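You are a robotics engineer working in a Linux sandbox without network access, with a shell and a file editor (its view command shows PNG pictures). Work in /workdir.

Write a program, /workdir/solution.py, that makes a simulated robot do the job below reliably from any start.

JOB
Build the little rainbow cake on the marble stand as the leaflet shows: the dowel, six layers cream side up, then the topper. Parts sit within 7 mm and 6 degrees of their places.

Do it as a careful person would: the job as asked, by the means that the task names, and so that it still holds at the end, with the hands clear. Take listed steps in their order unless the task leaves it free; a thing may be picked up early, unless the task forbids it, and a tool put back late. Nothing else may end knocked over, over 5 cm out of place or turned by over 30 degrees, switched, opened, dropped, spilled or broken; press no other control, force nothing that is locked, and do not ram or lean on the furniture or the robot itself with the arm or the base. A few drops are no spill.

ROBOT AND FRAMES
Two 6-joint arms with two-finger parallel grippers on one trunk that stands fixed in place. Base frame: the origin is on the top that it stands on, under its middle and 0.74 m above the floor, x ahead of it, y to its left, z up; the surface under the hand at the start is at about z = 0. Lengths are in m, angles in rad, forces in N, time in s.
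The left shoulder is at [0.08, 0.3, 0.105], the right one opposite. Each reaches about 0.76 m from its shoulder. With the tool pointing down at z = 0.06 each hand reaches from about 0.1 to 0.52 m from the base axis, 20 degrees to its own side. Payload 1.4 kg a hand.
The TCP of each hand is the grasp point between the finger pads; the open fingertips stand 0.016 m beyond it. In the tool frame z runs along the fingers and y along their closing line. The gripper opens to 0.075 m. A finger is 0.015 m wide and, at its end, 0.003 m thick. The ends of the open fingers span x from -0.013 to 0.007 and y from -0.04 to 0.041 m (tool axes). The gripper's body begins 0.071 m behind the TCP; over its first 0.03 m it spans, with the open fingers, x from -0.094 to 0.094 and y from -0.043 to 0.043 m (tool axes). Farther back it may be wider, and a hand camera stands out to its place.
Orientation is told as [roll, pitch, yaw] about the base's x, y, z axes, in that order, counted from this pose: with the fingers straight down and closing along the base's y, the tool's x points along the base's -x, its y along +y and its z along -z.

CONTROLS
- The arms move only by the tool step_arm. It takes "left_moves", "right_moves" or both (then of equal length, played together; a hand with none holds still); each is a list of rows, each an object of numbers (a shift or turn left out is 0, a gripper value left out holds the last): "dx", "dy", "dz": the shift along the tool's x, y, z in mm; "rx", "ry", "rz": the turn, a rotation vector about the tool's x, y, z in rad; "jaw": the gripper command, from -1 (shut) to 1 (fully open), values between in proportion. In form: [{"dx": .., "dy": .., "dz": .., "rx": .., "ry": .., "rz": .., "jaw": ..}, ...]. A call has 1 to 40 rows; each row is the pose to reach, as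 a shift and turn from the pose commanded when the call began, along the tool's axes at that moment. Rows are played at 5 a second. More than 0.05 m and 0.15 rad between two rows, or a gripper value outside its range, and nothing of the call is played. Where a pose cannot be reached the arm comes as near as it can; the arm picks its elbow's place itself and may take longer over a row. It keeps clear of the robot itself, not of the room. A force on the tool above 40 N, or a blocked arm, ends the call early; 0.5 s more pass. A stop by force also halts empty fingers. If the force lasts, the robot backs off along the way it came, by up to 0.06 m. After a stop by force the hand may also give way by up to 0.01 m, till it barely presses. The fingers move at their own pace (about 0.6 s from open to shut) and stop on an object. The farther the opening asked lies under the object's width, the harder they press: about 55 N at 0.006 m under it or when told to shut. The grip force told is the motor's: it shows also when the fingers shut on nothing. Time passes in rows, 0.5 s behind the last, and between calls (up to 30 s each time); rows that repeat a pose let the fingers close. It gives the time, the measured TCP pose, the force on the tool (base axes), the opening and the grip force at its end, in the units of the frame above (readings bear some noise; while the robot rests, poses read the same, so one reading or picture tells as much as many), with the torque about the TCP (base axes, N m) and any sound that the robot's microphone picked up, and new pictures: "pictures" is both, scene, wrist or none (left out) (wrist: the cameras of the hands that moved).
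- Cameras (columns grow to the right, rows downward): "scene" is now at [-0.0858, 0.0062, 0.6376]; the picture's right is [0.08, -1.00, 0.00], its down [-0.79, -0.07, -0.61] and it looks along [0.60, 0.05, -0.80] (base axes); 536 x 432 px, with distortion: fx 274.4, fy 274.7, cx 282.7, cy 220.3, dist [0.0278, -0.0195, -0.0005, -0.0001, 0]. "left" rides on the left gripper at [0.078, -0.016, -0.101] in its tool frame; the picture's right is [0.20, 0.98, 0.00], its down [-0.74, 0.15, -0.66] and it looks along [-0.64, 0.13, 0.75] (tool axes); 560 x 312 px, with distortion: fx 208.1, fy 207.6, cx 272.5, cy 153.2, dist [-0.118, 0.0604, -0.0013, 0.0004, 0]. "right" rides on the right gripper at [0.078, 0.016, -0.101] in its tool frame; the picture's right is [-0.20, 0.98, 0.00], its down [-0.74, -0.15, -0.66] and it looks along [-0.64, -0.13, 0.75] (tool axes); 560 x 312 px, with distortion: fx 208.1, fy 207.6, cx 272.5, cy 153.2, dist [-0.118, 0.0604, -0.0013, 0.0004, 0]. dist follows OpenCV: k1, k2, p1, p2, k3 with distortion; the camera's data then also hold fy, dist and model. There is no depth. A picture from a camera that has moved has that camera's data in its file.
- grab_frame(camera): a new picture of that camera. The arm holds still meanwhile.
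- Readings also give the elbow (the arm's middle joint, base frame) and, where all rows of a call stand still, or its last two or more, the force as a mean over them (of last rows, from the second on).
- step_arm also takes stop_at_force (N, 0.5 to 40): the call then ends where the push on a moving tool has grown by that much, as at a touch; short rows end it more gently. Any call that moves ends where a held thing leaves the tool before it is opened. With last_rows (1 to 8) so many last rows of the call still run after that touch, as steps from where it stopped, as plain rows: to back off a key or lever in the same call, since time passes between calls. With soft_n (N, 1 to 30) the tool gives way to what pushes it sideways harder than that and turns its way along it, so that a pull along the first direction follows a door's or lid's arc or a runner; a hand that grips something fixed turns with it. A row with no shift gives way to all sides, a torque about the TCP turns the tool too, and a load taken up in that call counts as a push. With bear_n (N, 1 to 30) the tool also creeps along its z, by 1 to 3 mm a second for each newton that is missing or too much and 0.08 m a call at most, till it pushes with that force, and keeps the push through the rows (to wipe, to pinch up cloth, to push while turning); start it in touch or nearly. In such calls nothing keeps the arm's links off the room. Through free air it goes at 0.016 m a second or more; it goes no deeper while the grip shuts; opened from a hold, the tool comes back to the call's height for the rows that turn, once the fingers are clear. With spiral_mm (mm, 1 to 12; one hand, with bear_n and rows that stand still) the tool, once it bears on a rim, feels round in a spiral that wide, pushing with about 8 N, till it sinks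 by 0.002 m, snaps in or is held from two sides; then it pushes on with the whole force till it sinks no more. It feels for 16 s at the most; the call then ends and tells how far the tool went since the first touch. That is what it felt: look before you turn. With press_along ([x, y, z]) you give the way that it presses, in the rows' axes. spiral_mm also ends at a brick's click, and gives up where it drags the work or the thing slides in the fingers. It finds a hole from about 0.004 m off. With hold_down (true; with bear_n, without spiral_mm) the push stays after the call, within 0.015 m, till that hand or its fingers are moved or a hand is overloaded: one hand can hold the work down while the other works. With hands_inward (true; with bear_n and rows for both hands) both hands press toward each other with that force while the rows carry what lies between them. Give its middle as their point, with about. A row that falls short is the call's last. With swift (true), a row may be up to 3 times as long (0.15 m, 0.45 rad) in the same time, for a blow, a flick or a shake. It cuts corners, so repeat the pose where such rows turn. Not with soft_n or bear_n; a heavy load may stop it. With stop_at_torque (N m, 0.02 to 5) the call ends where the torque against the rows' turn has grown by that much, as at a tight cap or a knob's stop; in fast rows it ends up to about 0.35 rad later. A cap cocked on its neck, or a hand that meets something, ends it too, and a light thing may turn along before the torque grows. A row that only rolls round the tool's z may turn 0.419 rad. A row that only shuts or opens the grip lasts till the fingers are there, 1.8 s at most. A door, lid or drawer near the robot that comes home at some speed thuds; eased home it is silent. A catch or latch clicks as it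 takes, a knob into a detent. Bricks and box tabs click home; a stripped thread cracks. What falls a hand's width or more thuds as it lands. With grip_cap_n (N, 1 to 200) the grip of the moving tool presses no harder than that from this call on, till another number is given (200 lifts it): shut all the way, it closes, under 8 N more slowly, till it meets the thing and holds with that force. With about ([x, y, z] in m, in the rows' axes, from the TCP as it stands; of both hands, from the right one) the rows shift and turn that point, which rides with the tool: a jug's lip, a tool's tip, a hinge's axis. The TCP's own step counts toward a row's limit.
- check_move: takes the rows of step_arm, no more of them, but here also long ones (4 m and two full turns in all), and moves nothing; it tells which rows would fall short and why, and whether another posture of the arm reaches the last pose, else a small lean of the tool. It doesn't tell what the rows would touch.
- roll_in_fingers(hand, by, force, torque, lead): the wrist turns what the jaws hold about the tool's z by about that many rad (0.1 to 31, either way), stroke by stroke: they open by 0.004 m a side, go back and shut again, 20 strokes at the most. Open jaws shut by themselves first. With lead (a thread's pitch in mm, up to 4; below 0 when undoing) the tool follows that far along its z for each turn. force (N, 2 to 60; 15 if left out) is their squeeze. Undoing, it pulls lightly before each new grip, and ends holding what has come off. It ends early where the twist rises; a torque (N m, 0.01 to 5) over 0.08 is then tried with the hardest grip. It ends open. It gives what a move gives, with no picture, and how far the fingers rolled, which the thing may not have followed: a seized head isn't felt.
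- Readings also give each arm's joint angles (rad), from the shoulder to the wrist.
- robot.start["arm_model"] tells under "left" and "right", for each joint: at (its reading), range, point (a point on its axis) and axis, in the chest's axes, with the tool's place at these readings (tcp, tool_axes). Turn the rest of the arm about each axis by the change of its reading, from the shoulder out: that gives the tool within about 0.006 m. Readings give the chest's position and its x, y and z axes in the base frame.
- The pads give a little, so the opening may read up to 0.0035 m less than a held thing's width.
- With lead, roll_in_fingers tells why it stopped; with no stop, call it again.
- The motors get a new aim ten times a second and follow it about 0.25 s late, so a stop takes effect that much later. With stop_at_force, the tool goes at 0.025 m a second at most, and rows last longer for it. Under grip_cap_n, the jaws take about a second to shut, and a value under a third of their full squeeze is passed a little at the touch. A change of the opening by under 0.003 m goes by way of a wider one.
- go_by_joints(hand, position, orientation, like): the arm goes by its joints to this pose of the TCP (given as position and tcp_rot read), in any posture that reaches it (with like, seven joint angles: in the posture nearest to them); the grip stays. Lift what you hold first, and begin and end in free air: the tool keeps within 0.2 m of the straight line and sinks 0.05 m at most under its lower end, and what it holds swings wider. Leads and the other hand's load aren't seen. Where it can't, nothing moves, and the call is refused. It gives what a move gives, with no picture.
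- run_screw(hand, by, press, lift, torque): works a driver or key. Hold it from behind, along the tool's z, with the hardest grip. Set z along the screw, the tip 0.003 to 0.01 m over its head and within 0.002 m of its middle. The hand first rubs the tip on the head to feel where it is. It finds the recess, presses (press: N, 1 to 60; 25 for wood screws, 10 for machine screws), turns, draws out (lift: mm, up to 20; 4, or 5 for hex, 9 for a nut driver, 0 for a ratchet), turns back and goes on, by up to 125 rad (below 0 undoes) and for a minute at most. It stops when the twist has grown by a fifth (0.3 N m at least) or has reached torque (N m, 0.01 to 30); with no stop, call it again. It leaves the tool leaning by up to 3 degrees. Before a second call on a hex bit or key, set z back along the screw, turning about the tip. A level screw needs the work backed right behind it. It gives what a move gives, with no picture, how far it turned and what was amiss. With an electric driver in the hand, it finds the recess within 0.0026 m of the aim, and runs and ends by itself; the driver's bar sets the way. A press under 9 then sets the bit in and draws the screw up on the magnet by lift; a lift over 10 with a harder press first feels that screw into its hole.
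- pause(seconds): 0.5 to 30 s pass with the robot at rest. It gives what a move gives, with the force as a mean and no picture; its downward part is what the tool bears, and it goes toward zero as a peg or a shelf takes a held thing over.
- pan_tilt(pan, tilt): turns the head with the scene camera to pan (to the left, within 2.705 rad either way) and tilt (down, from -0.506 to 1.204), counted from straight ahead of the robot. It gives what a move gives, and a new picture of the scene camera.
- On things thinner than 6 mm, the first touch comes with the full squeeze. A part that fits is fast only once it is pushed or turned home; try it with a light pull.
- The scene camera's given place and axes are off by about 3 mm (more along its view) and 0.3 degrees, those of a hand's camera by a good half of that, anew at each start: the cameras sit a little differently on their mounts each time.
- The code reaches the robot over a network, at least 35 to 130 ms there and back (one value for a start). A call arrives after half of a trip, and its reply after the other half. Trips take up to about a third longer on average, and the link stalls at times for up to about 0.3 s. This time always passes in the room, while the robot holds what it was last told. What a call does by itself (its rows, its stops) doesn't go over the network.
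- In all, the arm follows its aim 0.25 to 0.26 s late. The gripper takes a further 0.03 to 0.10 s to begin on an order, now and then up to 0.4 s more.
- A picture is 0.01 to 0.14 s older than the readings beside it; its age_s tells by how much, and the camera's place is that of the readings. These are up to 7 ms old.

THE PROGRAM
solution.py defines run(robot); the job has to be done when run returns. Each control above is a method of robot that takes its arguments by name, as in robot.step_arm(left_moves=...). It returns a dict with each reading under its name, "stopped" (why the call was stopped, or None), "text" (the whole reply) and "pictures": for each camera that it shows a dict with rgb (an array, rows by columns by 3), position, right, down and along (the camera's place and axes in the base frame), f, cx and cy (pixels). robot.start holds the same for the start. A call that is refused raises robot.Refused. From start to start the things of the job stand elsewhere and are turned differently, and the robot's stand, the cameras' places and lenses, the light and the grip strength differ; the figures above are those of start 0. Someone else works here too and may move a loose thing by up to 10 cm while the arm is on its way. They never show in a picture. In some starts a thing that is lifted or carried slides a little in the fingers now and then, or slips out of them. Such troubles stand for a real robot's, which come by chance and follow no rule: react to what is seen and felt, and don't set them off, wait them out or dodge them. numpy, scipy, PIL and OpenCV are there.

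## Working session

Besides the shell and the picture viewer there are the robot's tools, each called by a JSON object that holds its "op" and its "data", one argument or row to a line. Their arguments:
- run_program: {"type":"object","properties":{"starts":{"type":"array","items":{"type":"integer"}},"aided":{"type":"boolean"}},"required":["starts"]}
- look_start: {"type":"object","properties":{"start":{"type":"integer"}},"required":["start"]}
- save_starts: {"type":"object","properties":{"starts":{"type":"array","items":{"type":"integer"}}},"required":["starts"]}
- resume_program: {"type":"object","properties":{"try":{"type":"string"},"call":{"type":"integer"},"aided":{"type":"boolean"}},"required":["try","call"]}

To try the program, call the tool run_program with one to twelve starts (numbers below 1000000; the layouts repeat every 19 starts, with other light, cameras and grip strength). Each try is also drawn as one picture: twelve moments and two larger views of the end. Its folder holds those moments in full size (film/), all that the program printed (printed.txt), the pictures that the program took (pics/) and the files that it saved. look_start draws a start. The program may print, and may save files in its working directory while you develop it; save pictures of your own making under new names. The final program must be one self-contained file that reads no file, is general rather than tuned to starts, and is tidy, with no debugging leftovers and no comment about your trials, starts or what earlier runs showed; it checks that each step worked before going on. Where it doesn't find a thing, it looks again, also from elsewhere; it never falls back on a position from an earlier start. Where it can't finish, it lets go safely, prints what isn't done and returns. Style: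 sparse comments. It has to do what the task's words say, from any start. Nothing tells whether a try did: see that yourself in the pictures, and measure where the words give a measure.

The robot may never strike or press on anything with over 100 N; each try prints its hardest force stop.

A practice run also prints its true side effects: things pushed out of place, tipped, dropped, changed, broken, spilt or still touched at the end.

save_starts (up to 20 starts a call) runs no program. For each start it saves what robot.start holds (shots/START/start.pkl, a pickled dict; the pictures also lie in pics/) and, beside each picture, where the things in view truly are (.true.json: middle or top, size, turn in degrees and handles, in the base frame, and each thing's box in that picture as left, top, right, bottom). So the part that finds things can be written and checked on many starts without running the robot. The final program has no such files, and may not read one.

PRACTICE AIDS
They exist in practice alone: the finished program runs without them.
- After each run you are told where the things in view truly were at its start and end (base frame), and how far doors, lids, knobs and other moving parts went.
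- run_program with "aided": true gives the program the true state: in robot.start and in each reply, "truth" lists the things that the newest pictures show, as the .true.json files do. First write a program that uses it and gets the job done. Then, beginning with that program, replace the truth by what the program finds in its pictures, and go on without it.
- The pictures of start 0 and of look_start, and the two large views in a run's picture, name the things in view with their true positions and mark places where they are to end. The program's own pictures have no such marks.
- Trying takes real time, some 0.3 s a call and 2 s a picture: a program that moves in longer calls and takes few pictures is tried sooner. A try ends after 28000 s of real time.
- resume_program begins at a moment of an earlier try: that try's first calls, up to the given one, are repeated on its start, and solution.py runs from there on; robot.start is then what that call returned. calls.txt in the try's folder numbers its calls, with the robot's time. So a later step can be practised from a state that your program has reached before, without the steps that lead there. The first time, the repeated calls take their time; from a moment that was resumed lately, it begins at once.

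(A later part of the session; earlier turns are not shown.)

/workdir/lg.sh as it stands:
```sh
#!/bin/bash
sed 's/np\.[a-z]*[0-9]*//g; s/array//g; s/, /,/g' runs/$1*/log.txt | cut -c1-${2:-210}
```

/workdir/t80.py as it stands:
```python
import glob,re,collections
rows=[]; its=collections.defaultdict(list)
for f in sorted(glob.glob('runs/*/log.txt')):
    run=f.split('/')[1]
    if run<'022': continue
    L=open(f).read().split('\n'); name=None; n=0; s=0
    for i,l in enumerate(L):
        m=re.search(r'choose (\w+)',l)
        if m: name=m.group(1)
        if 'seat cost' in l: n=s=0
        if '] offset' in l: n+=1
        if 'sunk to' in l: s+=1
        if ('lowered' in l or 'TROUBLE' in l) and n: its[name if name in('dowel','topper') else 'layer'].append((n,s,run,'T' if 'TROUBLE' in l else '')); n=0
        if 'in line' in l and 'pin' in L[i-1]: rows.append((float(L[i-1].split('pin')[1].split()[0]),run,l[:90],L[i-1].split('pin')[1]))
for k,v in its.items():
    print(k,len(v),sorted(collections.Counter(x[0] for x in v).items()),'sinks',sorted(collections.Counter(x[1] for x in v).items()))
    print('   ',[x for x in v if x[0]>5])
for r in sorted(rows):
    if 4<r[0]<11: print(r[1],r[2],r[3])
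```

```bash
cd /workdir && sed -i "s/if run<'022': continue/if run<sys.argv[1]: continue/; s/^import glob,re,collections/import glob,re,collections,sys/; s/    if 4<r\[0\]<11: print.*/    pass/" t80.py && python3 t80.py 034; cat src/arm.py
```

```text
dowel 12 [(2, 2), (3, 5), (4, 4), (6, 1)] sinks [(1, 11), (2, 1)]
    [(6, 2, '034_start113', '')]
layer 72 [(1, 12), (2, 29), (3, 20), (4, 9), (5, 1), (7, 1)] sinks [(1, 72)]
    [(7, 1, '034_start120', '')]
topper 12 [(2, 3), (3, 3), (4, 2), (5, 2), (6, 1), (8, 1)] sinks [(1, 12)]
    [(6, 1, '034_start117', ''), (8, 1, '034_start120', '')]


# One finger's outline in the tool's axes, y counted from its pad.
TIP_BACK, TIP_PAD, TIP_OUT = (-0.0065, 0, 0.016), (0.0063, 0, 0.016), (0.0063, 0.0027, 0.016)
WAIST, SHOULDER, BACK = (0.0068, 0.0071, -0.0114), (0.0069, 0.0232, -0.05), (-0.0463, 0, -0.04)
ROOT_PAD, ROOT_OUT, ROOT_BACK = (0.007, 0, -0.071), (0.007, 0.025, -0.071), (-0.068, 0, -0.071)
WIDE, NARROW, PALM = 0.075, 0.004, -0.066
# The command's lead at which each joint breaks free; the signs keep the tool's own swing small.
STICTION = np.array([0.012, 0.024, -0.027, 0.026, 0.022, 0.016])
WEIGHTS = np.array([0, 0, 11, 7, 2.5, 4, 8])
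LEVERS = (np.triu(np.tile(WEIGHTS, (7, 1))) - np.diag(np.cumsum(WEIGHTS[::-1])[::-1]))[:6]
ERROR_MEAN = np.r_[np.zeros(18), [-0.004, -0.001, -0.001, -0.004, -0.004, -0.005], np.zeros(6)]
ERROR_SPREAD = np.repeat([0.05, 0.05, 0.02, 0.02, 0.008, 0.008, 0.002, 0.002, 0.001, 0.004], 3)


def on_finger(points, opening, side):
    return (np.array(points) + [0, opening / 2, 0]) * [1, side, 1]


def hand_points():
    """Points on the shut hand's surface in the tool's axes, and how each moves as it opens."""
    edges = [(TIP_BACK, ROOT_BACK), (TIP_PAD, ROOT_PAD), (TIP_OUT, WAIST), (WAIST, SHOULDER), (SHOULDER, ROOT_OUT),
             ((-0.0065, 0.0027, 0.016), (-0.075, 0.022, -0.071)), (ROOT_OUT, (-0.075, 0.022, -0.071))]
    finger = np.vstack([np.linspace(a, b, 1 + int(norm(np.subtract(a, b)) / 0.016), False) for a, b in edges])
    body = grid(np.linspace(-0.094, 0.007, 5), np.linspace(-0.045, 0.045, 4), (-0.07, -0.1)).T
    wrist = np.vstack([ring(0.04, z, 8) - [0.044, 0, 0] for z in (-0.13, -0.165, -0.2)])
    camera = np.vstack([grid((0.07, 0.097), (-0.03, 0, 0.03), (-0.09, -0.125)).T, grid((0.03, 0.05), [0], [-0.105]).T])
    points = np.vstack([finger, finger * [1, -1, 1], body, wrist, camera])
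    return points, along(LEFT, np.repeat([0.5, -0.5, 0], [len(finger), len(finger), len(points) - 2 * len(finger)]))


HAND, HAND_OPENS = hand_points()
HAND_CORNERS = np.vstack([grid([0.097], (-0.03, 0.03), (-0.09, -0.125)).T, grid((-0.094, 0.007), (-0.045, 0.045), [-0.07]).T])
HAND_OUTLINE = np.vstack([HAND_CORNERS, (0.097, 0, -0.09), *(on_finger([TIP_OUT, SHOULDER, BACK], WIDE, side) for side in (1, -1))])


class Arm:
    """One arm. Joint angles are as read; tool() and solve() add the errors that the pictures have shown."""

    def __init__(self, side, start):
        chest = pose(np.array(start["chest axes"]).T, start["chest position"])
        self.side, self.chain = side, Chain(start["arm_model"][side], chest)
        self.errors, self.aim, self.load, self.whim = ERROR_MEAN.copy(), None, np.zeros((0, 3)), 0.0
        foot = pose(p=self.chain.foot * [1, 1, 0])
        self.base = [Box(foot, [0.047, 0.11, 0.06]), Cylinder(shifted(foot, 0.008 * AHEAD), 0.058, 0.11)]
        self.shoulder = Cylinder(shifted(foot, 0.008 * AHEAD), 0.053, 0.16)
        self.read(start)
        self.lens = View(start["pictures"][side])
        self.told_mount = self.mount = inv(self.chain.fk(self.q)) @ self.lens.told
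        self.droop = np.array([0.002, 0.002, 0.006, 0, 0, 0.001])

    def read(self, reply):
        axes = Rotation.from_euler("xyz", reply[self.side + "_tcp_rot"]).as_matrix() @ TOOL_DOWN
        self.q = self.chain.ik(pose(axes, reply[self.side + "_position"]))
        self.opening = reply[self.side + "_opening"]
        self.lag = np.zeros(6) if self.aim is None else np.clip((self.aim - self.q) / np.abs(0.6 * STICTION), -1, 1)

    def terms(self, q, lag=0.0):
        """How zero offset, gain, sag and backlash add to the joint angles."""
        T, points, axes = self.chain.frames(q)
        masses = np.concatenate([points, apply(T, [-0.035, 0, -0.09])[..., None, :]], -2)
        torque = (np.cross(UP, LEVERS @ masses) * axes).sum(-1)
        return np.stack(np.broadcast_arrays(1.0, q - self.chain.at, torque, lag), -2)

    def slack(self, terms):
        return (terms * self.errors[:24].reshape(4, 6)).sum(-2)

    def twist(self):
        return pose(rot(self.errors[27:]), self.errors[24:27])

    def tool(self, q=None):
        q, lag = (self.q, self.lag) if q is None else (q, 0.0)
        return self.chain.fk(q + self.slack(self.terms(q, lag))) @ self.twist()

    def solve(self, T, margin=0.07):
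        """Joint angles for a pose or a stack of them; NaN where they are out of reach."""
        q = true = self.chain.ik(T @ inv(self.twist()))
        for _ in range(3):
            q = true - self.slack(self.terms(q))
        return np.where(self.leeway(q).min(-1, keepdims=True) > margin, q, np.nan)

    def own_room(self, q):
        """How far the hand keeps from the arm's own base and upper link."""
        T, joints, _ = self.chain.frames(q)
        link = norm(np.linspace(joints[..., 1, :], joints[..., 2, :], 6) - apply(T, self.mount[:3, 3])).min(0) - 0.064
        return np.min([link, *(solid.distance(apply(T, HAND_OUTLINE)).min(-1) for solid in self.base)], 0)

    def leeway(self, q):
        joints = np.minimum(q - np.maximum(self.chain.low, [-1.6, -1.3, 0.3, -2, 0.25, -3]),
                            np.minimum(self.chain.high, [2.0, 2, 2.8, 2, 2.9, 3]) - q)
        return np.concatenate([joints, self.own_room(q)[..., None] / 0.085], -1)

    def strain(self, q):
        """How awkward a posture is; whim turns the wrist's favourite one."""
        tight = np.maximum(1 - self.leeway(q) / [0.3, 0.3, 0.6, 0.3, 0.3, 0.3, 0.3], 0)
        strain = tight ** 2 @ [1, 1, 1, 1, 1, 1, 3] + 0.6 * (q[..., 4] - np.pi / 2 - self.whim) ** 2 + 0.2 * (q[..., 5] - 2 * self.whim) ** 2
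        return np.where(np.isnan(strain), np.inf, strain)

    def body(self, q, opening=None):
        """Points on the hand, the links and the load, in the base frame."""
        T, joints = self.tool(q), self.chain.frames(q)[1]
        spine = np.concatenate([np.linspace(joints[..., i, :], joints[..., i + 1, :], 5, axis=-2) for i in (1, 2)], -2)
        links = (spine[..., None, :] + 0.04 * np.vstack([np.eye(3), -np.eye(3)])).reshape(q.shape[:-1] + (60, 3))
        hand = HAND + np.multiply.outer(self.opening if opening is None else opening, HAND_OPENS)
        return np.concatenate([apply(T, hand), links, apply(T, self.load)], -2)

    def own_mask(self, opening):
        mask = np.zeros((self.lens.h, self.lens.w), np.uint8)
        pieces = [[TIP_BACK, TIP_PAD, TIP_OUT, WAIST, ROOT_PAD, ROOT_BACK], [WAIST, SHOULDER, ROOT_OUT, ROOT_PAD, BACK]]
        pieces = [on_finger(p, opening, side) for p in pieces for side in (1, -1)]
        for piece in pieces + [grid((0.007, -0.07), (-0.05, 0.05), (PALM, -0.1)).T]:
            corners = self.lens.pixels(apply(inv(self.mount), piece)).round().astype(np.int32)
            cv2.fillConvexPoly(mask, cv2.convexHull(corners), 1)
        return cv2.dilate(mask, np.ones((5, 5))) > 0

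    def view(self, picture):
        view = View(picture)
        self.q = self.chain.ik(view.told @ inv(self.told_mount))
        view.arm, view.q, view.lag, view.opening = self, self.q, self.lag, self.opening
        view.T = self.tool() @ self.mount
        view.robot |= self.own_mask(self.opening)
        return view

    def find_mount(self, views):
        """Shift the camera on its mount till the fingers' edges lie where the pictures show them."""
        edges = [(BACK, TIP_BACK, 6), (TIP_PAD, TIP_OUT, 2), (TIP_OUT, WAIST, 3), (WAIST, SHOULDER, 5)]
        points, ahead = [], []
        for side in (1, -1):
            for a, b, n in edges:
                a, b = on_finger([a, b], views[0].opening, side)
                points.extend(np.linspace(a, b, n + 2)[1:-1])
                ahead.extend([unit(b - a) * side * 1e-4] * n)

        def drawn(shift, offset=0):
            return self.lens.pixels(apply(inv(shifted(self.told_mount, shift * 1e-3)), np.add(points, offset)))

        shift = np.zeros(3)
        for reach in (9, 4):
            uv = drawn(shift)
            normal = unit(drawn(shift, ahead) - uv)[:, ::-1] * [1, -1]
            steps = np.arange(-reach, reach, 0.25)
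            u, v = np.moveaxis(uv[:, None] + steps[:, None] * normal[:, None], -1, 0).astype(np.float32)
            profile = np.mean([cv2.remap(view.rgb.max(-1), u, v, cv2.INTER_LINEAR) for view in views], 0)
            seen = uv + steps[ndimage.gaussian_filter1d(profile, 3, order=1).argmax(1), None] * normal
            shift = least_squares(lambda s: np.r_[((drawn(s) - seen) * normal).sum(1) / 0.4, s / 1.5], shift,
                                  loss="soft_l1").x
        self.mount = shifted(self.told_mount, shift * 1e-3)


class Calibration:
    """Fits both arms' errors and the places of landmarks to all that the hand cameras have seen."""

    def __init__(self, arms):
        self.arms, self.sightings = arms, []
        self.mean, self.spread = np.tile(ERROR_MEAN, 2), np.tile(ERROR_SPREAD, 2)
        self.x = self.mean.copy()

    def landmark(self, p, spread):
        self.mean, self.spread, self.x = np.r_[self.mean, p], np.r_[self.spread, spread], np.r_[self.x, p]
        return slice(len(self.x) - 3, len(self.x))

    def add(self, view, marks):
        """marks: (landmark, place as the view shows it, whether its size told its distance)."""
        if marks:
            marks = [(mark, apply(inv(view.T), p), ranged) for mark, p, ranged in marks]
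            self.sightings.append((view.arm, view.q, view.arm.terms(view.q, view.lag), marks))

    def solve(self, tolerances=(20, 8, 4, 4)):
        for tolerance in tolerances:
            H = np.diag(self.spread ** -2)
            g = H @ (self.mean - self.x)
            for arm, q, terms, marks in self.sightings:
                T, joints = arm.chain.jacobian(q + arm.slack(terms))
                camera, first = T @ arm.twist() @ arm.mount, 30 * self.arms.index(arm)
                effects = np.c_[np.tile(joints, 4) * terms.ravel(), np.kron(np.eye(2), T[:3, :3])]
                J, miss, play = np.zeros((3 * len(marks), len(self.x))), [], []
                for rows, (mark, local, ranged) in zip(np.split(J, len(marks)), marks):
                    far, ray = norm(local), unit(camera[:3, :3] @ local)
                    depth = np.outer(ray, ray)
                    W = (np.eye(3) - depth) / (0.002 * far) + ranged * depth / (0.025 * far ** 2 + 0.005 * far)
                    p = apply(camera, local if ranged else unit(local) * norm(self.x[mark] - camera[:3, 3]))
                    W /= np.sqrt(1 + (norm(W @ (self.x[mark] - p)) / tolerance) ** 2)
                    moved = W @ np.c_[np.eye(3), np.cross(p - T[:3, 3], np.eye(3))]
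                    rows[:, first:first + 30], rows[:, mark] = moved @ effects, -W
                    miss.extend(W @ (self.x[mark] - p))
                    play.extend(moved @ joints * 0.0015)
                weighted = J.T @ np.linalg.inv(np.eye(len(J)) + np.dot(play, np.transpose(play)))
                H, g = H + weighted @ J, g + weighted @ miss
            self.x = self.x + np.linalg.solve(H, g)
            self.arms[0].errors, self.arms[1].errors = self.x[:30], self.x[30:60]


class Trouble(Exception):
    """A step did not work."""


# A picture or a pose that the numerics cannot handle counts as a failed step too.
FAULTS = (Trouble, ValueError, IndexError, cv2.error)


class Rig:
    """Plays joint paths through step_arm and keeps track of what was commanded."""

    def __init__(self, robot):
        self.robot, self.screen = robot, None
        self.arms = [Arm(side, robot.start) for side in ("left", "right")]

    def other(self, arm):
        return self.arms[1 - self.arms.index(arm)]

    def call(self, control, **arguments):
        try:
            reply = getattr(self.robot, control)(**arguments)
        except self.robot.Refused as refusal:
            raise Trouble(f"refused: {refusal}") from refusal
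        for arm in self.arms:
            arm.read(reply)
        return reply

    def anchor(self, arm, q):
        """Command an absolute pose, so that the rows that follow have a known origin."""
        arm.aim = np.clip(q, arm.chain.low + 0.01, arm.chain.high - 0.01)
        T = arm.chain.fk(arm.aim)
        angles = Rotation.from_matrix(T[:3, :3] @ TOOL_DOWN).as_euler("xyz")
        self.call("go_by_joints", hand=arm.side, position=T[:3, 3].tolist(), orientation=angles.tolist(),
                  like=np.insert(arm.aim, 2, 0).tolist())

    def play(self, paths, opening=None):
        """Follow a path for each arm; the fingers go to the opening over the last rows."""
        if any(np.isnan(path).any() for path in paths.values()):
            raise Trouble("a move is out of reach")
        count = max(len(path) for path in paths.values())
        for first in range(0, count, 40):
            moves, before, numbers = {}, [arm.aim for arm in paths], range(first, min(first + 40, count))
            for arm, path in paths.items():
                path = np.take(path, numbers, 0, mode="clip")
                steps, arm.aim = inv(arm.chain.fk(arm.aim)) @ arm.chain.fk(path), path[-1]
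                rows = np.c_[steps[:, :3, 3] * 1000, rotvec(steps[:, :3, :3])].tolist()
                for number, row in zip(numbers, rows):
                    row += [] if opening is None or number < count - 4 else [float(2 * opening / WIDE - 1)]
                moves[arm.side + "_moves"] = [dict(zip(("dx", "dy", "dz", "rx", "ry", "rz", "jaw"), row)) for row in rows]
            try:
                reply = self.call("step_arm", **moves)
            except Trouble:
                for arm, aim in zip(paths, before):
                    arm.aim = aim
                raise
            if reply["stopped"] or "out of reach" in reply["text"]:
                for arm in self.arms:
                    arm.aim = arm.q
                raise Trouble(reply["stopped"] or "a move fell short")

    def move(self, arm, *paths, opening=None):
        self.play({arm: np.vstack(paths)}, opening)

    def settle(self, arm, *paths):
        """Follow the paths, then let a dying swing leave the joints at their end despite friction."""
        rows = np.vstack(paths)
        aim = rows[-1] - arm.droop
        self.move(arm, rows[:-1] - arm.droop, shaken([aim] * 18, 1.25, 0.45), aim)
        arm.droop += 0.4 * np.clip(np.nan_to_num(arm.solve(arm.tool(), -1) - rows[-1]), -0.006, 0.006)

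    def glide(self, arm, goal, step=0.008):
        """Go straight toward the goal, as far as the arm reaches."""
        rows = line(arm, arm.tool(), goal, step)
        rows = rows[np.logical_and.accumulate(reached(rows))]
        if len(rows):
            self.move(arm, shaken(rows))

    def grip(self, arm, opening):
        self.move(arm, [arm.aim] * 2, opening=opening)

    def look(self, arm):
        view = arm.view(self.robot.grab_frame(camera=arm.side)["pictures"][arm.side])
        view.screen = self.screen
        return view

    def overlook(self, pan):
        return View(self.call("pan_tilt", pan=pan, tilt=0.95)["pictures"]["scene"])


def spaced(arm, corners, step=0.035, angle=0.11):
    """Joint rows through these corners, no farther apart than a row may be."""
    rows = []
    for a, b in zip(corners, corners[1:]):
        poses = arm.chain.fk(np.linspace(a, b, 9))
        moves = inv(poses[:-1]) @ poses[1:]
        most = max(norm(moves[:, :3, 3]).max() / step, norm(rotvec(moves[:, :3, :3])).max() / angle)
        rows.extend(np.linspace(a, b, int(np.ceil(8 * most - 0.02)) + 1)[1:])
    return np.array(rows[:-1] + [corners[-1]])


def line(arm, start, goal, step=0.008):
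    """Joint rows that carry the tool straight from one pose to another."""
    shift, twist = goal[:3, 3] - start[:3, 3], rotvec(goal[:3, :3] @ start[:3, :3].T)
    parts = np.linspace(0, 1, 2 + int(max(norm(shift) / step, norm(twist) / 0.03)))[1:]
    return arm.solve(pose(turn(twist, parts) @ start[:3, :3], start[:3, 3] + along(shift, parts)), 0.03)


def shaken(rows, first=1.0, last=1.0):
    """The same rows with a swing laid over them that keeps the joints from sticking."""
    sides = (-1) ** (np.arange(len(rows)) // 2)
    return np.vstack([rows + along(STICTION, np.linspace(first, last, len(rows)) * sides), rows[-1]])
```

```bash
cd /workdir && cat src/room.py src/plan.py src/exp_drop.py src/rec.py
```

```text
def apart(points, others):
    return np.minimum(cKDTree(others.reshape(-1, 3)).query(points, distance_upper_bound=0.1)[0].min(-1), 0.1)


class Room:
    """The board, the stand and the other solids on the table, by name."""

    def __init__(self, rig):
        self.rig, self.board, self.stand = rig, None, None
        self.things = {"trunk": Cylinder(np.eye(4), 0.035, 0.7), "trunk foot": Cylinder(np.eye(4), 0.058, 0.08)}

    def height(self, points):
        return np.minimum(points[..., 2], self.board.distance(points))

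    def distance(self, arm, points, skip=()):
        other = self.rig.other(arm)
        solids = [solid for name, solid in self.things.items() if name not in skip] + [*other.base, other.shoulder]
        return np.min([solid.distance(points) for solid in solids], 0)

    def off_board(self, p):
        return outside(np.abs(apply(self.board.back, p))[..., :2] - BOARD_HALF[:2])

    def landing(self, view, p, height):
        """Where the line of sight to p is that high over the stand, the board or the table."""
        uv = view.project(p)
        p = view.at_height(uv, STAND_TOP + height)
        if self.stand is not None and norm((p - self.stand)[:2]) < STAND_R:
            return p
        outward = self.off_board(view.at_height(uv, BOARD + height))
        return view.at_height(uv, height + BOARD * np.clip(1 - outward / 0.035, 0, 1))

    def rested(self, view, shape, found):
        """The same fit, moved along the line of sight till the thing rests on what is under it."""
        middle = apply(found.T, shape.middle)
        height = middle[2] - apply(found.T, shape.hull)[:, 2].min()
        return Fit(shifted(found.T, self.landing(view, middle, height) - middle), found.match)

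    def room_for(self, arm, q, opening, others):
        body = arm.body(q, opening)
        return np.minimum(np.minimum(self.distance(arm, body), self.height(body)).min(-1), apart(body, others) - 0.013)

    def raised(self, arm, q, z, inward):
        T = arm.tool(q)
        out, side, _ = turn(UP, arm.chain.bearing(T[:3, 3])).T
        p = T[:3, 3] + max(z - T[2, 3], 0) * UP - inward * out
        found = arm.solve(pose(turn(-side, np.arange(0, 1.0, 0.12)) @ T[:3, :3], p), 0.03)
        return found[reached(found)][0] if reached(found).any() else q

    def route(self, arm, goal, opening, wanted=0.028):
        """The shortest way to the goal that keeps clear, and by how much it fails to."""
        ends, other = np.array([arm.aim, goal]), self.rig.other(arm)
        others = other.body(other.q)
        places, rooms = arm.tool(ends)[:, :3, 3], self.room_for(arm, ends, opening, others)
        detours = [[self.raised(arm, q, z, inward) for inward in (0, 0.06, 0.13)] for z in (0, 0.09, 0.13, 0.17, 0.21, 0.26)
                   for q in ends]
        ways = [[arm.aim, a, b, goal] for leaving, coming in zip(detours[::2], detours[1::2]) for a in leaving for b in coming]
        lengths = norm(np.diff(arm.chain.fk(np.array(ways))[..., :3, 3], axis=1)).sum(1)
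        best = None, np.inf
        for i in np.argsort(lengths):
            rows = spaced(arm, ways[i], 0.015, 0.1)
            gone = norm(arm.tool(rows)[:, None, :3, 3] - places)
            need = np.minimum(wanted, (rooms - 0.004 + 0.22 * gone).min(1))
            lack = max((need - self.room_for(arm, rows, opening, others)).max(), -3 * arm.own_room(rows).min())
            if lack < best[1]:
                best = spaced(arm, ways[i]), lack
            if lack <= 0:
                break
        return best

    def viewpoint(self, arm, target, points, busy, beside, slope):
        """Joint angles at which this hand's camera sees the points round a target from the side, clear of the busy arm."""
        around, far, rise, pan, dip = grid(np.linspace(-0.8, 0.8, 9), (0.19, 0.215, 0.24, 0.28), slope + np.array([-0.12, 0, 0.12]),
                                           np.linspace(-0.5, 0.5, 5), (0.05, 0.18, 0.3))
        heading = arm.chain.bearing(target) + around
        rays = turn(UP, heading) @ turn(LEFT, rise) @ AHEAD
        R = tool_axes(heading + pan, 0.85 - rise + dip)
        tools = pose(R, target - along(rays, far) - R @ arm.mount[:3, 3])
        q = arm.solve(tools)
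        uv = arm.lens.pixels(apply(inv(tools @ arm.mount), target + points))
        free = ndimage.distance_transform_edt(np.pad(~arm.own_mask(NARROW)[1:-1, 1:-1], 1))
        shown = ndimage.map_coordinates(free, [uv[..., 1], uv[..., 0]], order=0).min(-1)
        costs = arm.strain(q) + 15 * far + 4 * (across(rays) @ across(beside)) ** 4 + 25 * (rise - slope) ** 2
        i = np.flatnonzero(reached(q) & (shown > 14))
        room = self.room_for(arm, q[i], NARROW, busy)
        if not (room > 0.008).any():
            return None
        j = np.argmin(costs[i] + (np.maximum(0.04 - room, 0) / 0.01) ** 2)
        log('viewpoint', arm.side, len(i), [float(x[i[j]].round(2)) for x in (around, far, rise, pan, dip)], 'room', mm(room[j]), 'cos', (across(rays[i[j]]) @ across(beside)).round(2))
        return q[i[j]]


HOVER, NEAR = 0.038, 0.009
EASY, HARD, HOPELESS, REGRASP = 3.5, 8.0, 50.0, 2.0
ASIDE = np.linspace(-2.4, 2.4, 25)[:, None]
# The room that each point of the hand and the links needs at a grasp: none at the fingertips.
MARGINS = np.r_[np.clip(0.2 * (norm(HAND - 0.016 * UP) - 0.008), 0, 0.012), np.full(60, 0.012)]


def gape(width):
    return np.minimum(width + 0.028, WIDE)


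class Option:
    def __init__(self, cost=np.inf, arm=None, index=None, T=None):
        self.cost, self.arm, self.index, self.T = cost, arm, index, T

    def __lt__(self, other):
        return self.cost < other.cost


class Planner:
    """Chooses grasps and poses for one part by how strained and how cramped they are."""

    def __init__(self, room, part, mouth):
        self.room, self.part, self.mouth = room, part, mouth
        _, some, family = np.unique(np.c_[part.lean, part.level, part.costs], True, True, axis=0)
        self.onward = {}
        for arm in room.rig.arms:
            costs = self.seat_costs(arm, part.grasps[some], part.widths[some])[:, family.ravel()]
            self.onward[arm] = part.costs + (costs + part.facing * np.cos(self.yaws(arm, part.grasps)) ** 2).min(0)

    def clear_costs(self, arm, q, widths, skip=()):
        """q holds some stations for each grasp."""
        body = arm.body(q, gape(widths))[..., :len(MARGINS), :]
        edge = np.where(body[..., 2] < BOARD, self.room.off_board(body), np.inf)
        gaps = np.minimum(self.room.distance(arm, body, (self.part.name, *skip)), edge)
        fits = ((gaps > 0.6 * MARGINS) & (self.room.height(body) > MARGINS)).all((0, -1))
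        return np.where(fits, ((0.014 + MARGINS - gaps).max((0, -1), initial=0) / 0.007) ** 2, np.inf)

    def yaws(self, arm, grasps):
        return arm.chain.bearing(self.mouth) + ASIDE - angle_about(UP, LEFT, grasps[:, :3, 1])

    def seat_costs(self, arm, grasps, widths):
        tools, down = pose(turn(UP, self.yaws(arm, grasps)), self.mouth) @ grasps, self.part.reach_down(grasps)
        seated = shifted(tools, along(-UP, down))
        q = arm.solve(np.array([shifted(tools, HOVER * UP), seated, self.part.backed(seated)]))
        costs = arm.strain(q).max(0) + 0.6 * ASIDE ** 2 + (self.part.depth - down) / 0.015
        i = np.nonzero(np.isfinite(costs))
        costs[i] += 0.2 * self.clear_costs(arm, q[:, i[0], i[1]], widths[i[1]], ("dowel", "cake"))
        return costs

    def seat(self, arm, grasps, widths):
        """The best tool pose for one grasp with the part at the mouth of its place."""
        yaws = self.yaws(arm, grasps)
        costs = self.seat_costs(arm, grasps, widths) + self.part.facing * np.cos(yaws) ** 2
        return Option(costs.min(), arm, 0, pose(turn(UP, yaws.flat[costs.argmin()]), self.mouth) @ grasps[0])

    def stations(self, arm, tools):
        return arm.solve(np.array([tools, self.part.backed(tools, 0.4), self.part.backed(tools), shifted(tools, self.part.lift * UP)]))

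    def reach_costs(self, arm, tools):
        costs = np.full(tools.shape[:-2], np.inf)
        i = apply(tools, HAND_CORNERS)[..., 2].min(-1) > 0.012
        i[i] = arm.leeway(arm.chain.ik(tools[i])).min(-1) > -0.05
        costs[i] = arm.strain(self.stations(arm, tools[i])).max(0)
        return costs

    def best_grasp(self, arm, T, grasps, widths, further):
        best, tools = Option(), T @ grasps
        costs, some = further.copy(), np.isfinite(further)
        costs[some] += self.reach_costs(arm, tools[some])
        for i in np.array_split(np.argsort(costs), 1 + len(costs) // 50):
            i = i[costs[i] < best.cost]
            if len(i):
                total = costs[i] + self.clear_costs(arm, self.stations(arm, tools[i]), widths[i])
                best = min(best, Option(total.min(), arm, i[total.argmin()], T))
        return best

    def free_places(self, arm):
        places = grid(np.arange(0.18, 0.5, 0.02), np.arange(-0.42, 0.43, 0.02), [BOARD]).T
        edge = self.room.off_board(places)
        places[edge > 0, 2] = 0
        room = np.minimum(self.room.distance(arm, places + 0.01 * UP, [self.part.name]), 1.6 * np.abs(edge))
        reach = norm((places - arm.chain.foot)[:, :2])
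        return places[[np.argmax(np.minimum(room, 0.11) - 0.5 * np.abs(reach - wanted)) for wanted in (0.22, 0.33)]]

    def rests(self, arm, turns):
        """Poses in which the part touches the table at a free place."""
        part, turns = self.part, (turn(UP, circle(12))[:, None] @ turns).reshape(-1, 3, 3)
        origins = -np.c_[times(turns, part.middle)[:, :2], (part.shape.hull @ turns[:, 2].T).min(0)]
        return pose(turns, self.free_places(arm)[:, None] + origins).reshape(-1, 4, 4)

    def set_aside(self, arm, hold):
        """The lowest pose that the held part can be let go in."""
        poses = self.rests(arm, tipped(0, *grid(np.linspace(0, np.pi, 13), circle(12))))
        return poses[np.argmin(self.reach_costs(arm, poses @ inv(hold)) + 200 * apply(poses, self.part.middle)[:, 2])]

    def layover(self, arm, grasps, widths, so_far, twice=True):
        """The best of these grasps for laying the part down so that it can be taken up in a better one, and that pose."""
        part, poses = self.part, self.rests(arm, self.part.resting)
        so_far = so_far + REGRASP + part.rolling * (np.abs(poses[:, 2:3, 2]) < 0.5)
        bounds = (so_far + self.reach_costs(arm, poses[:, None] @ grasps)).min(1)
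        useful, i = np.flatnonzero(self.onward[arm] < EASY)[::2], np.isfinite(bounds)
        again = self.onward[arm][useful] + self.reach_costs(arm, poses[i, None] @ part.grasps[useful])
        bounds[i] += again.min(1, initial=EASY)
        best, order, tilts = Option(), np.argsort(bounds), poses[:, 2, 2].round(1)
        likely = [k for n, k in enumerate(order) if n < 10 or (tilts[order[:n]] == tilts[k]).sum() < 6]
        for further in range(1 + twice):
            for k in likely if best.cost > HARD else ():
                if bounds[k] < best.cost:
                    option = self.best_grasp(arm, poses[k], grasps, widths, so_far[k])
                    if option < best:
                        option.cost += min(self.best_way(poses[k], further).cost, HOPELESS)
                    best = min(best, option)
        return best

    def best_way(self, T, layovers, bias=lambda arm: 0):
        part, tools = self.part, T @ self.part.grasps
        best = min(self.best_grasp(arm, T, part.grasps, part.widths, onward + bias(arm)) for arm, onward in self.onward.items())
        for arm in self.onward if layovers and best.cost > EASY else ():
            costs = self.reach_costs(arm, tools) + bias(arm)
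            i = np.flatnonzero(costs + REGRASP < best.cost)
            costs = costs[i] + self.clear_costs(arm, self.stations(arm, tools[i]), part.widths[i])
            i, costs = i[costs + REGRASP < best.cost], costs[costs + REGRASP < best.cost]
            if len(i):
                some = slice(None, None, 1 + len(i) // 120)
                option = self.layover(arm, part.grasps[i[some]], part.widths[i[some]], costs[some], layovers > 1)
                if option < best:
                    best = Option(option.cost, arm, i[some][option.index], option.T)
        return best

    def choose(self, present=None, reluctance=0.0):
        """The arm and the grasp to take the part with; an arm that is present would rather not turn its hand."""
        part = self.part
        gap = self.room.height(apply(part.T, part.shape.hull)).min()
        T = shifted(part.T, -gap * (gap < 0.012) * UP)

        def within(angle, tool):
            return np.einsum("nij,ij->n", (T @ part.grasps)[:, :3, :3], tool[:3, :3]) > 1 + 2 * np.cos(angle)

        def bias(arm):
            crossing = max(-np.sign(arm.chain.foot[1]) * T[1, 3], 0)
            return 4 * crossing + sum(within(0.45, tool) for tool in part.missed) - (arm is present) * reluctance * within(0.245, arm.tool())

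        return self.best_way(T, 2, bias)

_MAXT = 14
_play, _init, _pick = Rig.play, Baker.__init__, Baker.pick
_S = {}
def _new_init(self, robot):
    _init(self, robot)
    rng = np.random.default_rng(int(abs(robot.start['left_position'][2] * 1e4 + robot.start['right_position'][2] * 1e7)))
    which = [0] * (rng.random() < 0.5) + list(rng.choice(np.arange(1, 7), 3, False)) + [7] * (rng.random() < 0.8)
    _S.update(b=self, count=0, drops={int(k): (1 + (rng.random() < 0.8), rng.random()) for k in which})
    log('DROPS', _S['drops'])
def _new_pick(self, part, planner):
    _S['count'] = 0
    _pick(self, part, planner)
def _new_play(self, paths, opening=None):
    b = _S['b']
    if b.hold is not None and b.busy in paths and b.placed in _S['drops'] and opening is None:
        _S['count'] += 1
        when, share = _S['drops'][b.placed]
        if _S['count'] == when:
            del _S['drops'][b.placed]
            arm, path = b.busy, paths[b.busy]
            k = len(path) - 1 if when == 1 else 1 + int(share * (len(path) - 1))
            _play(self, {arm: path[:k]})
            log('DROP', b.placed, mm((arm.tool() @ b.hold)[:3, 3]))
            _play(self, {arm: np.take(path, range(k, k + 3), 0, mode='clip')}, min(b.width + 0.03, WIDE))
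            _play(self, {arm: np.array([arm.aim] * 4)})
            _play(self, {arm: np.array([arm.aim] * 2)}, 0)
            raise Trouble('test drop')
    _play(self, paths, opening)
Rig.play, Baker.__init__, Baker.pick = _new_play, _new_init, _new_pick


import pickle, traceback, time as _time
np.set_printoptions(precision=4, suppress=True, linewidth=200)
def mm(x): return (np.asarray(x, float) * 1000).round(1).tolist()
_LOG = open('log.txt', 'w')
_REC = None
def log(*a):
    print('[%d %.0fs]' % (_REC.n, _REC.t), *a, file=_LOG, flush=True)
class Recorder:
    def __init__(s, robot):
        global _REC
        s.robot, s.start, s.Refused, s.n, s.t = robot, robot.start, robot.Refused, 0, robot.start['t']
        s.f = open('rec.pkl', 'wb'); s.truth = {}; s.dump('start', {}, robot.start); _REC = s
    def dump(s, name, k, r):
        r = dict(r)
        for t in r.get('truth') or []: s.truth[t['name']] = t
        if r.get('pictures'):
            r['pictures'] = {c: {**p, 'rgb': cv2.imencode('.png', np.asarray(p['rgb']))[1]} for c, p in r['pictures'].items()}
        pickle.dump((name, k, r), s.f); s.f.flush()
    def __getattr__(s, name):
        def call(**k):
            s.n += 1
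            try: r = getattr(s.robot, name)(**k)
            except s.Refused as e:
                s.dump(name, k, {'refused': str(e)}); log('REFUSED', name, e); raise
            s.t = r.get('t', s.t); s.dump(name, k, r)
            odd = [l for l in r['text'].split('\n') if not l.startswith(('t:', 'left_', 'right_', 'chest', 'head', 'truth', 'pictures')) and 'joints allow' not in l and l != 'taken' and not l.startswith('stops so far')]
            if odd or r.get('stopped'): log('NOTE', name, r.get('stopped'), str(odd)[:400])
            return r
        return call
_run = run
def run(robot):
    t0 = _time.time()
    try:
        if robot.start['t'] > 1: resumed(Recorder(robot)).build()
        else: _run(Recorder(robot))
    except Exception: log(traceback.format_exc()); print(traceback.format_exc()[-600:])
    log('real', round(_time.time() - t0), 'cpu', round(_time.process_time()))
def truth(part):
    t = _REC.truth.get({'dowel': 'cake dowel', 'topper': 'rainbow topper'}.get(part.name, part.name + ' sponge layer'))
    return ('TRUE', [round(x * 1000) for x in t['centre']], t.get('tilt'), t.get('yaw')) if t else ''

import sys, types, glob
def _register():
    m = sys.modules['sol'] = types.ModuleType('sol')
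    for k, v in list(globals().items()):
        if isinstance(v, type) and v.__module__ in (Recorder.__module__, 'sol') and v is not Recorder: v.__module__ = 'sol'; setattr(m, k, v)
def checkpoint(b):
    _register(); robot = b.rig.robot; b.rig.robot = b.views = None
    pickle.dump((b, _REC.truth), open('state_%.1f.pkl' % _REC.t, 'wb')); b.rig.robot = robot
    log('CHECKPOINT')
def resumed(robot):
    _register()
    f = min(glob.glob('/workdir/runs/*/state_*.pkl'), key=lambda f: abs(float(f.split('state_')[1][:-4]) - robot.start['t']))
    log('resume', f); b, _REC.truth = pickle.load(open(f, 'rb')); b.rig.robot = robot
    return b

_TROUBLES = [0]; _MAXT = 5
def trouble_hook(b):
    _TROUBLES[0] += 1; checkpoint(b)
    if _TROUBLES[0] >= _MAXT: raise RuntimeError('too many troubles')
```

```bash
cd /workdir && ./lg.sh 034_start120 170 | grep -E "offset|choose|seat cost|sunk|viewpoint" | tail -42; ./lg.sh 034_start113 190 | grep -E "offset|choose|seat cost|sunk|viewpoint|in line" | head -16
```

```text
[104 203s] sunk to 11.4 lag [-2.9,17.2,-0.8,-4.7,-2.8,-1.7]
[110 211s] choose yellow right 0.36 lean 0.47 width [75.0,56.0] q [ 0.9578 -0.2405  2.4692  0.508   1.4164 -0.3306]
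[112 213s] choose yellow right -0.34 lean 0.47 width [75.0,56.0] q [ 0.9063 -0.2213  2.4468  0.5294  1.3476 -0.4779]
[118 232s] seat cost 0.11 layover inf
[118 232s] viewpoint left 354 [0.0,0.28,0.36,0.25,0.18] room 42.0 cos -0.16
[123 242s] offset [0.6,-2.0,12.1] miss [1.2,-0.9] axis [12.6,3.2] mouth [266.4,99.5,135.8] ('TRUE',[261,92,156],0,-139.0) ('TRUE',[262,93,78],2,-62.0)
[126 248s] offset [-3.0,-1.7,7.9] miss [-2.6,-1.1] axis [6.4,1.2] mouth [267.1,99.4,136.0] ('TRUE',[258,93,152],1,-139.0) ('TRUE',[262,93,78],2,-62.0)
[129 253s] offset [-2.2,-0.7,9.9] miss [-1.7,0.1] axis [4.2,-6.1] mouth [265.9,99.8,136.6] ('TRUE',[259,94,154],1,-139.0) ('TRUE',[262,93,78],2,-62.0)
[132 259s] offset [-2.4,-0.9,9.7] miss [-2.0,-0.1] axis [2.3,0.3] mouth [266.6,99.6,136.6] ('TRUE',[258,93,154],1,-139.0) ('TRUE',[262,93,78],2,-62.0)
[135 264s] offset [-2.6,-0.5,10.1] miss [-2.2,0.3] axis [1.7,-1.4] mouth [265.3,99.9,136.8] ('TRUE',[258,94,155],1,-139.0) ('TRUE',[262,93,78],2,-62.0)
[138 270s] offset [-3.0,0.1,8.3] miss [-2.6,0.8] axis [4.1,3.3] mouth [267.0,99.2,136.5] ('TRUE',[258,95,153],1,-139.0) ('TRUE',[262,93,78],2,-62.0)
[141 275s] offset [0.3,-0.9,7.9] miss [0.6,-0.3] axis [-2.1,3.4] mouth [267.3,99.6,135.9] ('TRUE',[261,94,153],1,-139.0) ('TRUE',[262,93,78],2,-62.0)
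[142 278s] sunk to 12.0 lag [0.5,13.0,1.5,-4.4,-1.9,2.6]
[148 286s] choose orange left 0.01 lean 0.68 width [75.0,56.0] q [0.5343 0.7316 1.2604 0.6464 1.5663 0.1573]
[151 295s] choose orange left -0.46 lean 0.79 width [75.0,56.0] q [0.5409 0.6925 1.3534 0.5469 1.6375 0.2676]
[157 312s] seat cost 0.11 layover inf
[157 312s] viewpoint right 511 [0.2,0.22,0.36,-0.5,0.05] room 43.1 cos -0.35
[162 325s] offset [0.9,3.4,12.7] miss [2.4,1.9] axis [17.8,-12.7] mouth [269.6,95.4,137.6] ('TRUE',[260,95,158],1,146.0) ('TRUE',[262,92,78],2,-62.0)
[165 330s] offset [-1.1,2.3,8.0] miss [-0.2,1.4] axis [8.3,-8.5] mouth [268.6,94.6,138.2] ('TRUE',[258,94,153],1,147.0) ('TRUE',[262,92,78],2,-62.0)
[168 336s] offset [-2.2,0.5,8.3] miss [-1.3,-0.4] axis [4.3,1.8] mouth [269.6,95.1,138.3] ('TRUE',[257,93,154],1,147.0) ('TRUE',[262,92,78],2,-62.0)
[169 339s] sunk to 14.1 lag [-3.3,6.9,-2.4,-3.0,-4.6,-2.4]
[175 346s] choose red left 0.76 lean 0.37 width [75.0,56.0] q [-0.1472 -0.3833  2.5315  0.7575  1.851   0.8079]
[177 351s] choose red left 0.05 lean 0.47 width [75.0,56.0] q [-0.0531 -0.433   2.5764  0.7185  1.9533  0.8923]
[181 363s] seat cost 0.11 layover inf
[181 363s] viewpoint right 572 [0.0,0.24,0.24,-0.5,0.3] room 40.9 cos -0.15
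[186 374s] offset [2.0,1.7,8.4] miss [3.0,0.8] axis [-5.6,-7.4] mouth [264.5,97.3,140.2] ('TRUE',[261,93,156],1,5.0) ('TRUE',[262,92,78],2,-62.0)
[189 380s] offset [-2.9,1.2,8.5] miss [-2.0,0.2] axis [-2.0,0.7] mouth [266.2,96.5,138.7] ('TRUE',[258,92,156],1,5.0) ('TRUE',[262,92,78],2,-62.0)
[192 385s] offset [0.0,0.3,9.5] miss [1.1,-0.8] axis [-6.6,1.8] mouth [264.6,97.2,139.8] ('TRUE',[259,92,157],1,5.0) ('TRUE',[262,92,78],2,-62.0)
[193 388s] sunk to 13.7 lag [-3.3,8.2,-1.6,-2.3,-5.3,-3.9]
[199 394s] choose topper right 1.01 lean 1.1 width [75.0,49.0] q [0.3685 0.7559 1.1703 0.8669 1.4516 0.1812]
[201 398s] choose topper right 0.18 lean 1.1 width [75.0,49.0] q [0.3565 0.8573 1.004  0.9785 1.3972 0.0314]
[207 416s] seat cost 0.91 layover inf
[207 416s] viewpoint left 332 [-0.2,0.19,0.3,0.5,0.18] room 43.8 cos -0.17
[211 422s] offset [6.1,2.8,33.7] miss [8.4,7.7] axis [-26.1,32.1] mouth [265.7,91.1,139.4] ('TRUE',[265,95,201],3,-68.0) ('TRUE',[262,92,78],2,-62.0)
[214 428s] offset [-1.8,-3.4,8.8] miss [-1.5,-2.6] axis [1.0,-9.0] mouth [263.8,92.8,139.2] ('TRUE',[258,87,177],1,-68.0) ('TRUE',[262,92,78],2,-62.0)
[217 434s] offset [-1.6,-1.6,7.3] miss [-1.3,-0.9] axis [-3.0,-3.6] mouth [264.6,93.1,139.6] ('TRUE',[259,89,176],1,-68.0) ('TRUE',[262,92,78],2,-62.0)
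[220 439s] offset [-2.6,-1.8,9.0] miss [-2.2,-0.9] axis [-0.7,1.1] mouth [266.5,92.6,139.7] ('TRUE',[258,89,177],1,-68.0) ('TRUE',[262,92,78],2,-62.0)
[223 445s] offset [-2.4,-1.2,10.2] miss [-2.0,-0.2] axis [5.1,2.2] mouth [265.3,93.4,139.6] ('TRUE',[258,90,178],1,-68.0) ('TRUE',[262,92,78],2,-62.0)
[226 450s] offset [-2.0,-1.7,9.4] miss [-1.6,-0.8] axis [0.1,-1.4] mouth [265.0,93.2,139.9] ('TRUE',[259,89,177],1,-68.0) ('TRUE',[262,92,78],2,-62.0)
[229 456s] offset [-2.9,-0.7,9.9] miss [-2.5,0.2] axis [-0.6,-0.2] mouth [266.1,92.7,139.6] ('TRUE',[257,91,178],1,-67.0) ('TRUE',[262,92,78],2,-62.0)
[232 462s] offset [-1.8,-0.9,4.3] miss [-1.7,-0.6] axis [7.1,1.6] mouth [265.2,93.3,139.7] ('TRUE',[259,90,177],1,-68.0) ('TRUE',[262,92,78],2,-62.0)
[233 465s] sunk to 12.4 lag [-1.8,12.9,2.1,-8.4,-1.1,0.5]
[12 19s] choose dowel right 0.0 lean 0.58 width [38.0,10.0] q [ 0.2559  0.1429  1.8543  0.4859  1.5657 -0.0068]
[14 29s] choose dowel right -0.7 lean 0.58 width [38.0,10.0] q [ 0.2574  0.1322  1.8834  0.485   1.5651 -0.0076]
[18 41s] seat cost 0.0 layover inf
[18 41s] viewpoint left 875 [-0.6,0.24,0.36,0.5,0.3] room 36.1 cos -0.48
[22 46s] offset [-4.8,-5.4,34.6] miss [-6.4,-7.0] axis [38.5,27.9] mouth [353.8,-18.0,45.2] ('TRUE',[351,-30,134],3,-62.0) 
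[25 52s] offset [0.3,-0.3,8.9] miss [-0.6,-1.2] axis [3.6,4.7] mouth [355.1,-17.2,43.2] ('TRUE',[353,-25,109],3,-62.0) 
[28 57s] offset [2.6,-0.9,9.0] miss [1.8,-1.7] axis [-1.3,4.9] mouth [354.9,-17.1,43.2] ('TRUE',[355,-26,108],3,-62.0) 
[31 62s] offset [2.2,1.0,8.0] miss [1.4,0.2] axis [-3.6,1.2] mouth [355.3,-17.5,43.7] ('TRUE',[355,-24,107],3,-62.0) 
[32 65s] sunk to 1.4 lag [1.2,42.8,-5.2,2.5,2.8,2.4]
[36 71s] offset [2.4,-0.1,10.6] miss [1.4,-1.1] axis [-4.7,1.1] mouth [354.8,-17.0,42.8] ('TRUE',[355,-25,110],3,-63.0) 
[39 76s] offset [1.6,0.1,8.1] miss [0.8,-0.7] axis [-2.9,0.8] mouth [355.6,-17.2,43.8] ('TRUE',[354,-25,107],3,-63.0) 
[40 78s] sunk to 11.3 lag [1.1,17.7,-11.2,12.7,4.5,-0.4]
[41 78s]    in line right (-0.9,1.4,-11.3,(0.08))
[42 78s]    in line left (-0.4,-32.4,-11.3,(0.25))
[46 84s] choose purple left 1.0 lean 0.47 width [75.0,56.0] q [ 0.2382 -0.1522  2.3795  0.6439  1.9478  0.9887]
[48 90s] choose purple left 0.32 lean 0.47 width [75.0,56.0] q [ 0.2199 -0.1425  2.3702  0.6116  1.9259  0.8995]
```

```bash
cd /workdir && cat t78.py; python3 t78.py 034_start120 right 208 234; python3 t78.py 034_start120 right 120 143
```

```text
from dev import *
run=sys.argv[1]; side=sys.argv[2]; lo,hi=int(sys.argv[3]),int(sys.argv[4])
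b=state(run,0); R=load(run); a=b.arms[side=='right']
aim=None
for n,(name,k,r) in enumerate(R):
    if name=='go_by_joints' and k['hand']==side: aim=np.delete(k['like'],2)
    if name=='step_arm' and side+'_moves' in k:
        row=k[side+'_moves'][-1]
        T=a.chain.fk(aim)@pose(rot([row['rx'],row['ry'],row['rz']]),np.array([row['dx'],row['dy'],row['dz']])/1000)
        aim=a.chain.ik(T); a.aim=aim; a.read(r)
        if lo<=n<=hi: print(n,len(k[side+'_moves']),'aim',(aim*1000).round(0),'lag',((aim-a.q)*1000).round(0),'slack',(a.slack(a.terms(a.q,a.lag))*1000).round(0),r[side+'_ft_force'])
print(a.errors[:24].reshape(4,6), a.droop)
209 13 aim [1149.  -80. 1951.  222. 1801.   71.] lag [ 12. -13.   9. -23.  25.  13.] slack [ 21.  -3.  -9. -33.  15.  57.] [3.6, 3.7, 1.8]
212 24 aim [1131.  -98. 2066.  132. 1758.   90.] lag [-3. -1. -3. -7. -4. -1.] slack [ 28.  -5.  -9. -35.  21.  63.] [-0.8, -1.8, -1.7]
215 21 aim [1137.  -87. 2046.  154. 1766.   90.] lag [-1. -5. -5. -1. -3. -1.] slack [ 27.  -4.  -9. -37.  20.  62.] [-0.3, -0.6, -1.6]
218 21 aim [1136.  -83. 2031.  171. 1763.   93.] lag [ 1. -3. -5. -3.  2.  2.] slack [ 25.  -4.  -9. -36.  19.  61.] [0.1, -0.6, -1.9]
221 21 aim [1131.  -80. 2027.  175. 1758.   93.] lag [-2. -3. -2. -6.  2.  1.] slack [ 27.  -4.  -9. -35.  19.  62.] [-0.7, -2.0, -0.7]
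224 21 aim [1133.  -82. 2034.  165. 1758.   91.] lag [-1.  1. -9.  0.  3.  3.] slack [ 26.  -5.  -8. -37.  19.  61.] [-1.1, -0.8, -1.6]
227 21 aim [1134.  -82. 2034.  165. 1758.   91.] lag [-0. -2. -2. -7.  4.  1.] slack [ 26.  -4.  -9. -35.  18.  62.] [-0.2, -0.6, -0.9]
230 21 aim [1129.  -82. 2035.  165. 1751.   91.] lag [-1. -7.  1. -6.  2.  0.] slack [ 27.  -4.  -9. -35.  19.  62.] [0.4, 1.2, 0.2]
233 9 aim [1129.  -22. 2035.  165. 1751.   91.] lag [-3. 13.  2. -8. -2.  0.] slack [ 28.  -6.  -9. -35.  20.  62.] [-1.0, -2.1, 2.4]
[[ 0.0183 -0.0169 -0.0072 -0.0262  0.0195  0.0618]
 [ 0.0069  0.0016  0.0002  0.008   0.0008  0.0049]
 [ 0.      0.0021 -0.0003 -0.0003 -0.0001  0.    ]
 [-0.0046 -0.002  -0.0006 -0.0033 -0.0042 -0.0045]] [-0.0009  0.0024  0.0023  0.0024 -0.0003 -0.0008]
120 10 aim [1061.  461.  993. 1253. 1549.  -63.] lag [  2.  24. -43.  27.   7.  12.] slack [ 24.   1.  -8. -31.  17.  57.] [-3.3, -7.2, -6.1]
121 24 aim [1062.  419. 1149. 1131. 1548.  -63.] lag [-1. -9. -6.  1.  0.  3.] slack [ 26.   4.  -9. -29.  19.  60.] [-0.5, -0.5, -2.8]
124 21 aim [1075.  408. 1185. 1102. 1561.  -58.] lag [-0. -7. -4. -4. -2. -1.] slack [ 26.   4.  -9. -28.  20.  62.] [-2.3, -4.7, -3.8]
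127 21 aim [1076.  411. 1178. 1104. 1568.  -57.] lag [-2. -3. -7.  0.  0. -1.] slack [ 27.   3.  -9. -29.  19.  62.] [1.6, 2.3, 1.3]
130 21 aim [1079.  414. 1173. 1107. 1573.  -57.] lag [ -0.  -1. -10.   0.   1.   1.] slack [ 26.   3.  -8. -29.  19.  61.] [-0.3, -0.7, -1.7]
133 21 aim [1079.  414. 1174. 1107. 1574.  -57.] lag [-3. -1. -9.  1. -2. -0.] slack [ 28.   3.  -8. -29.  20.  62.] [-0.3, -1.9, -0.6]
136 21 aim [1081.  415. 1173. 1107. 1576.  -58.] lag [-1. -8. -3. -4.  0.  0.] slack [ 26.   4.  -9. -28.  19.  61.] [-1.0, -1.3, -1.7]
139 21 aim [1077.  413. 1176. 1104. 1576.  -62.] lag [ 1. -9. -3. -1. -0.  3.] slack [ 25.   4.  -9. -29.  20.  60.] [-2.3, -3.0, -3.1]
142 9 aim [1077.  486. 1176. 1104. 1576.  -62.] lag [ 0. 13.  1. -4. -2.  2.] slack [ 26.   2.  -9. -28.  20.  60.] [-2.3, -3.7, -1.9]
[[ 0.0183 -0.0169 -0.0072 -0.0262  0.0195  0.0618]
 [ 0.0069  0.0016  0.0002  0.008   0.0008  0.0049]
 [ 0.      0.0021 -0.0003 -0.0003 -0.0001  0.    ]
 [-0.0046 -0.002  -0.0006 -0.0033 -0.0042 -0.0045]] [-0.0009  0.0024  0.0023  0.0024 -0.0003 -0.0008]
```

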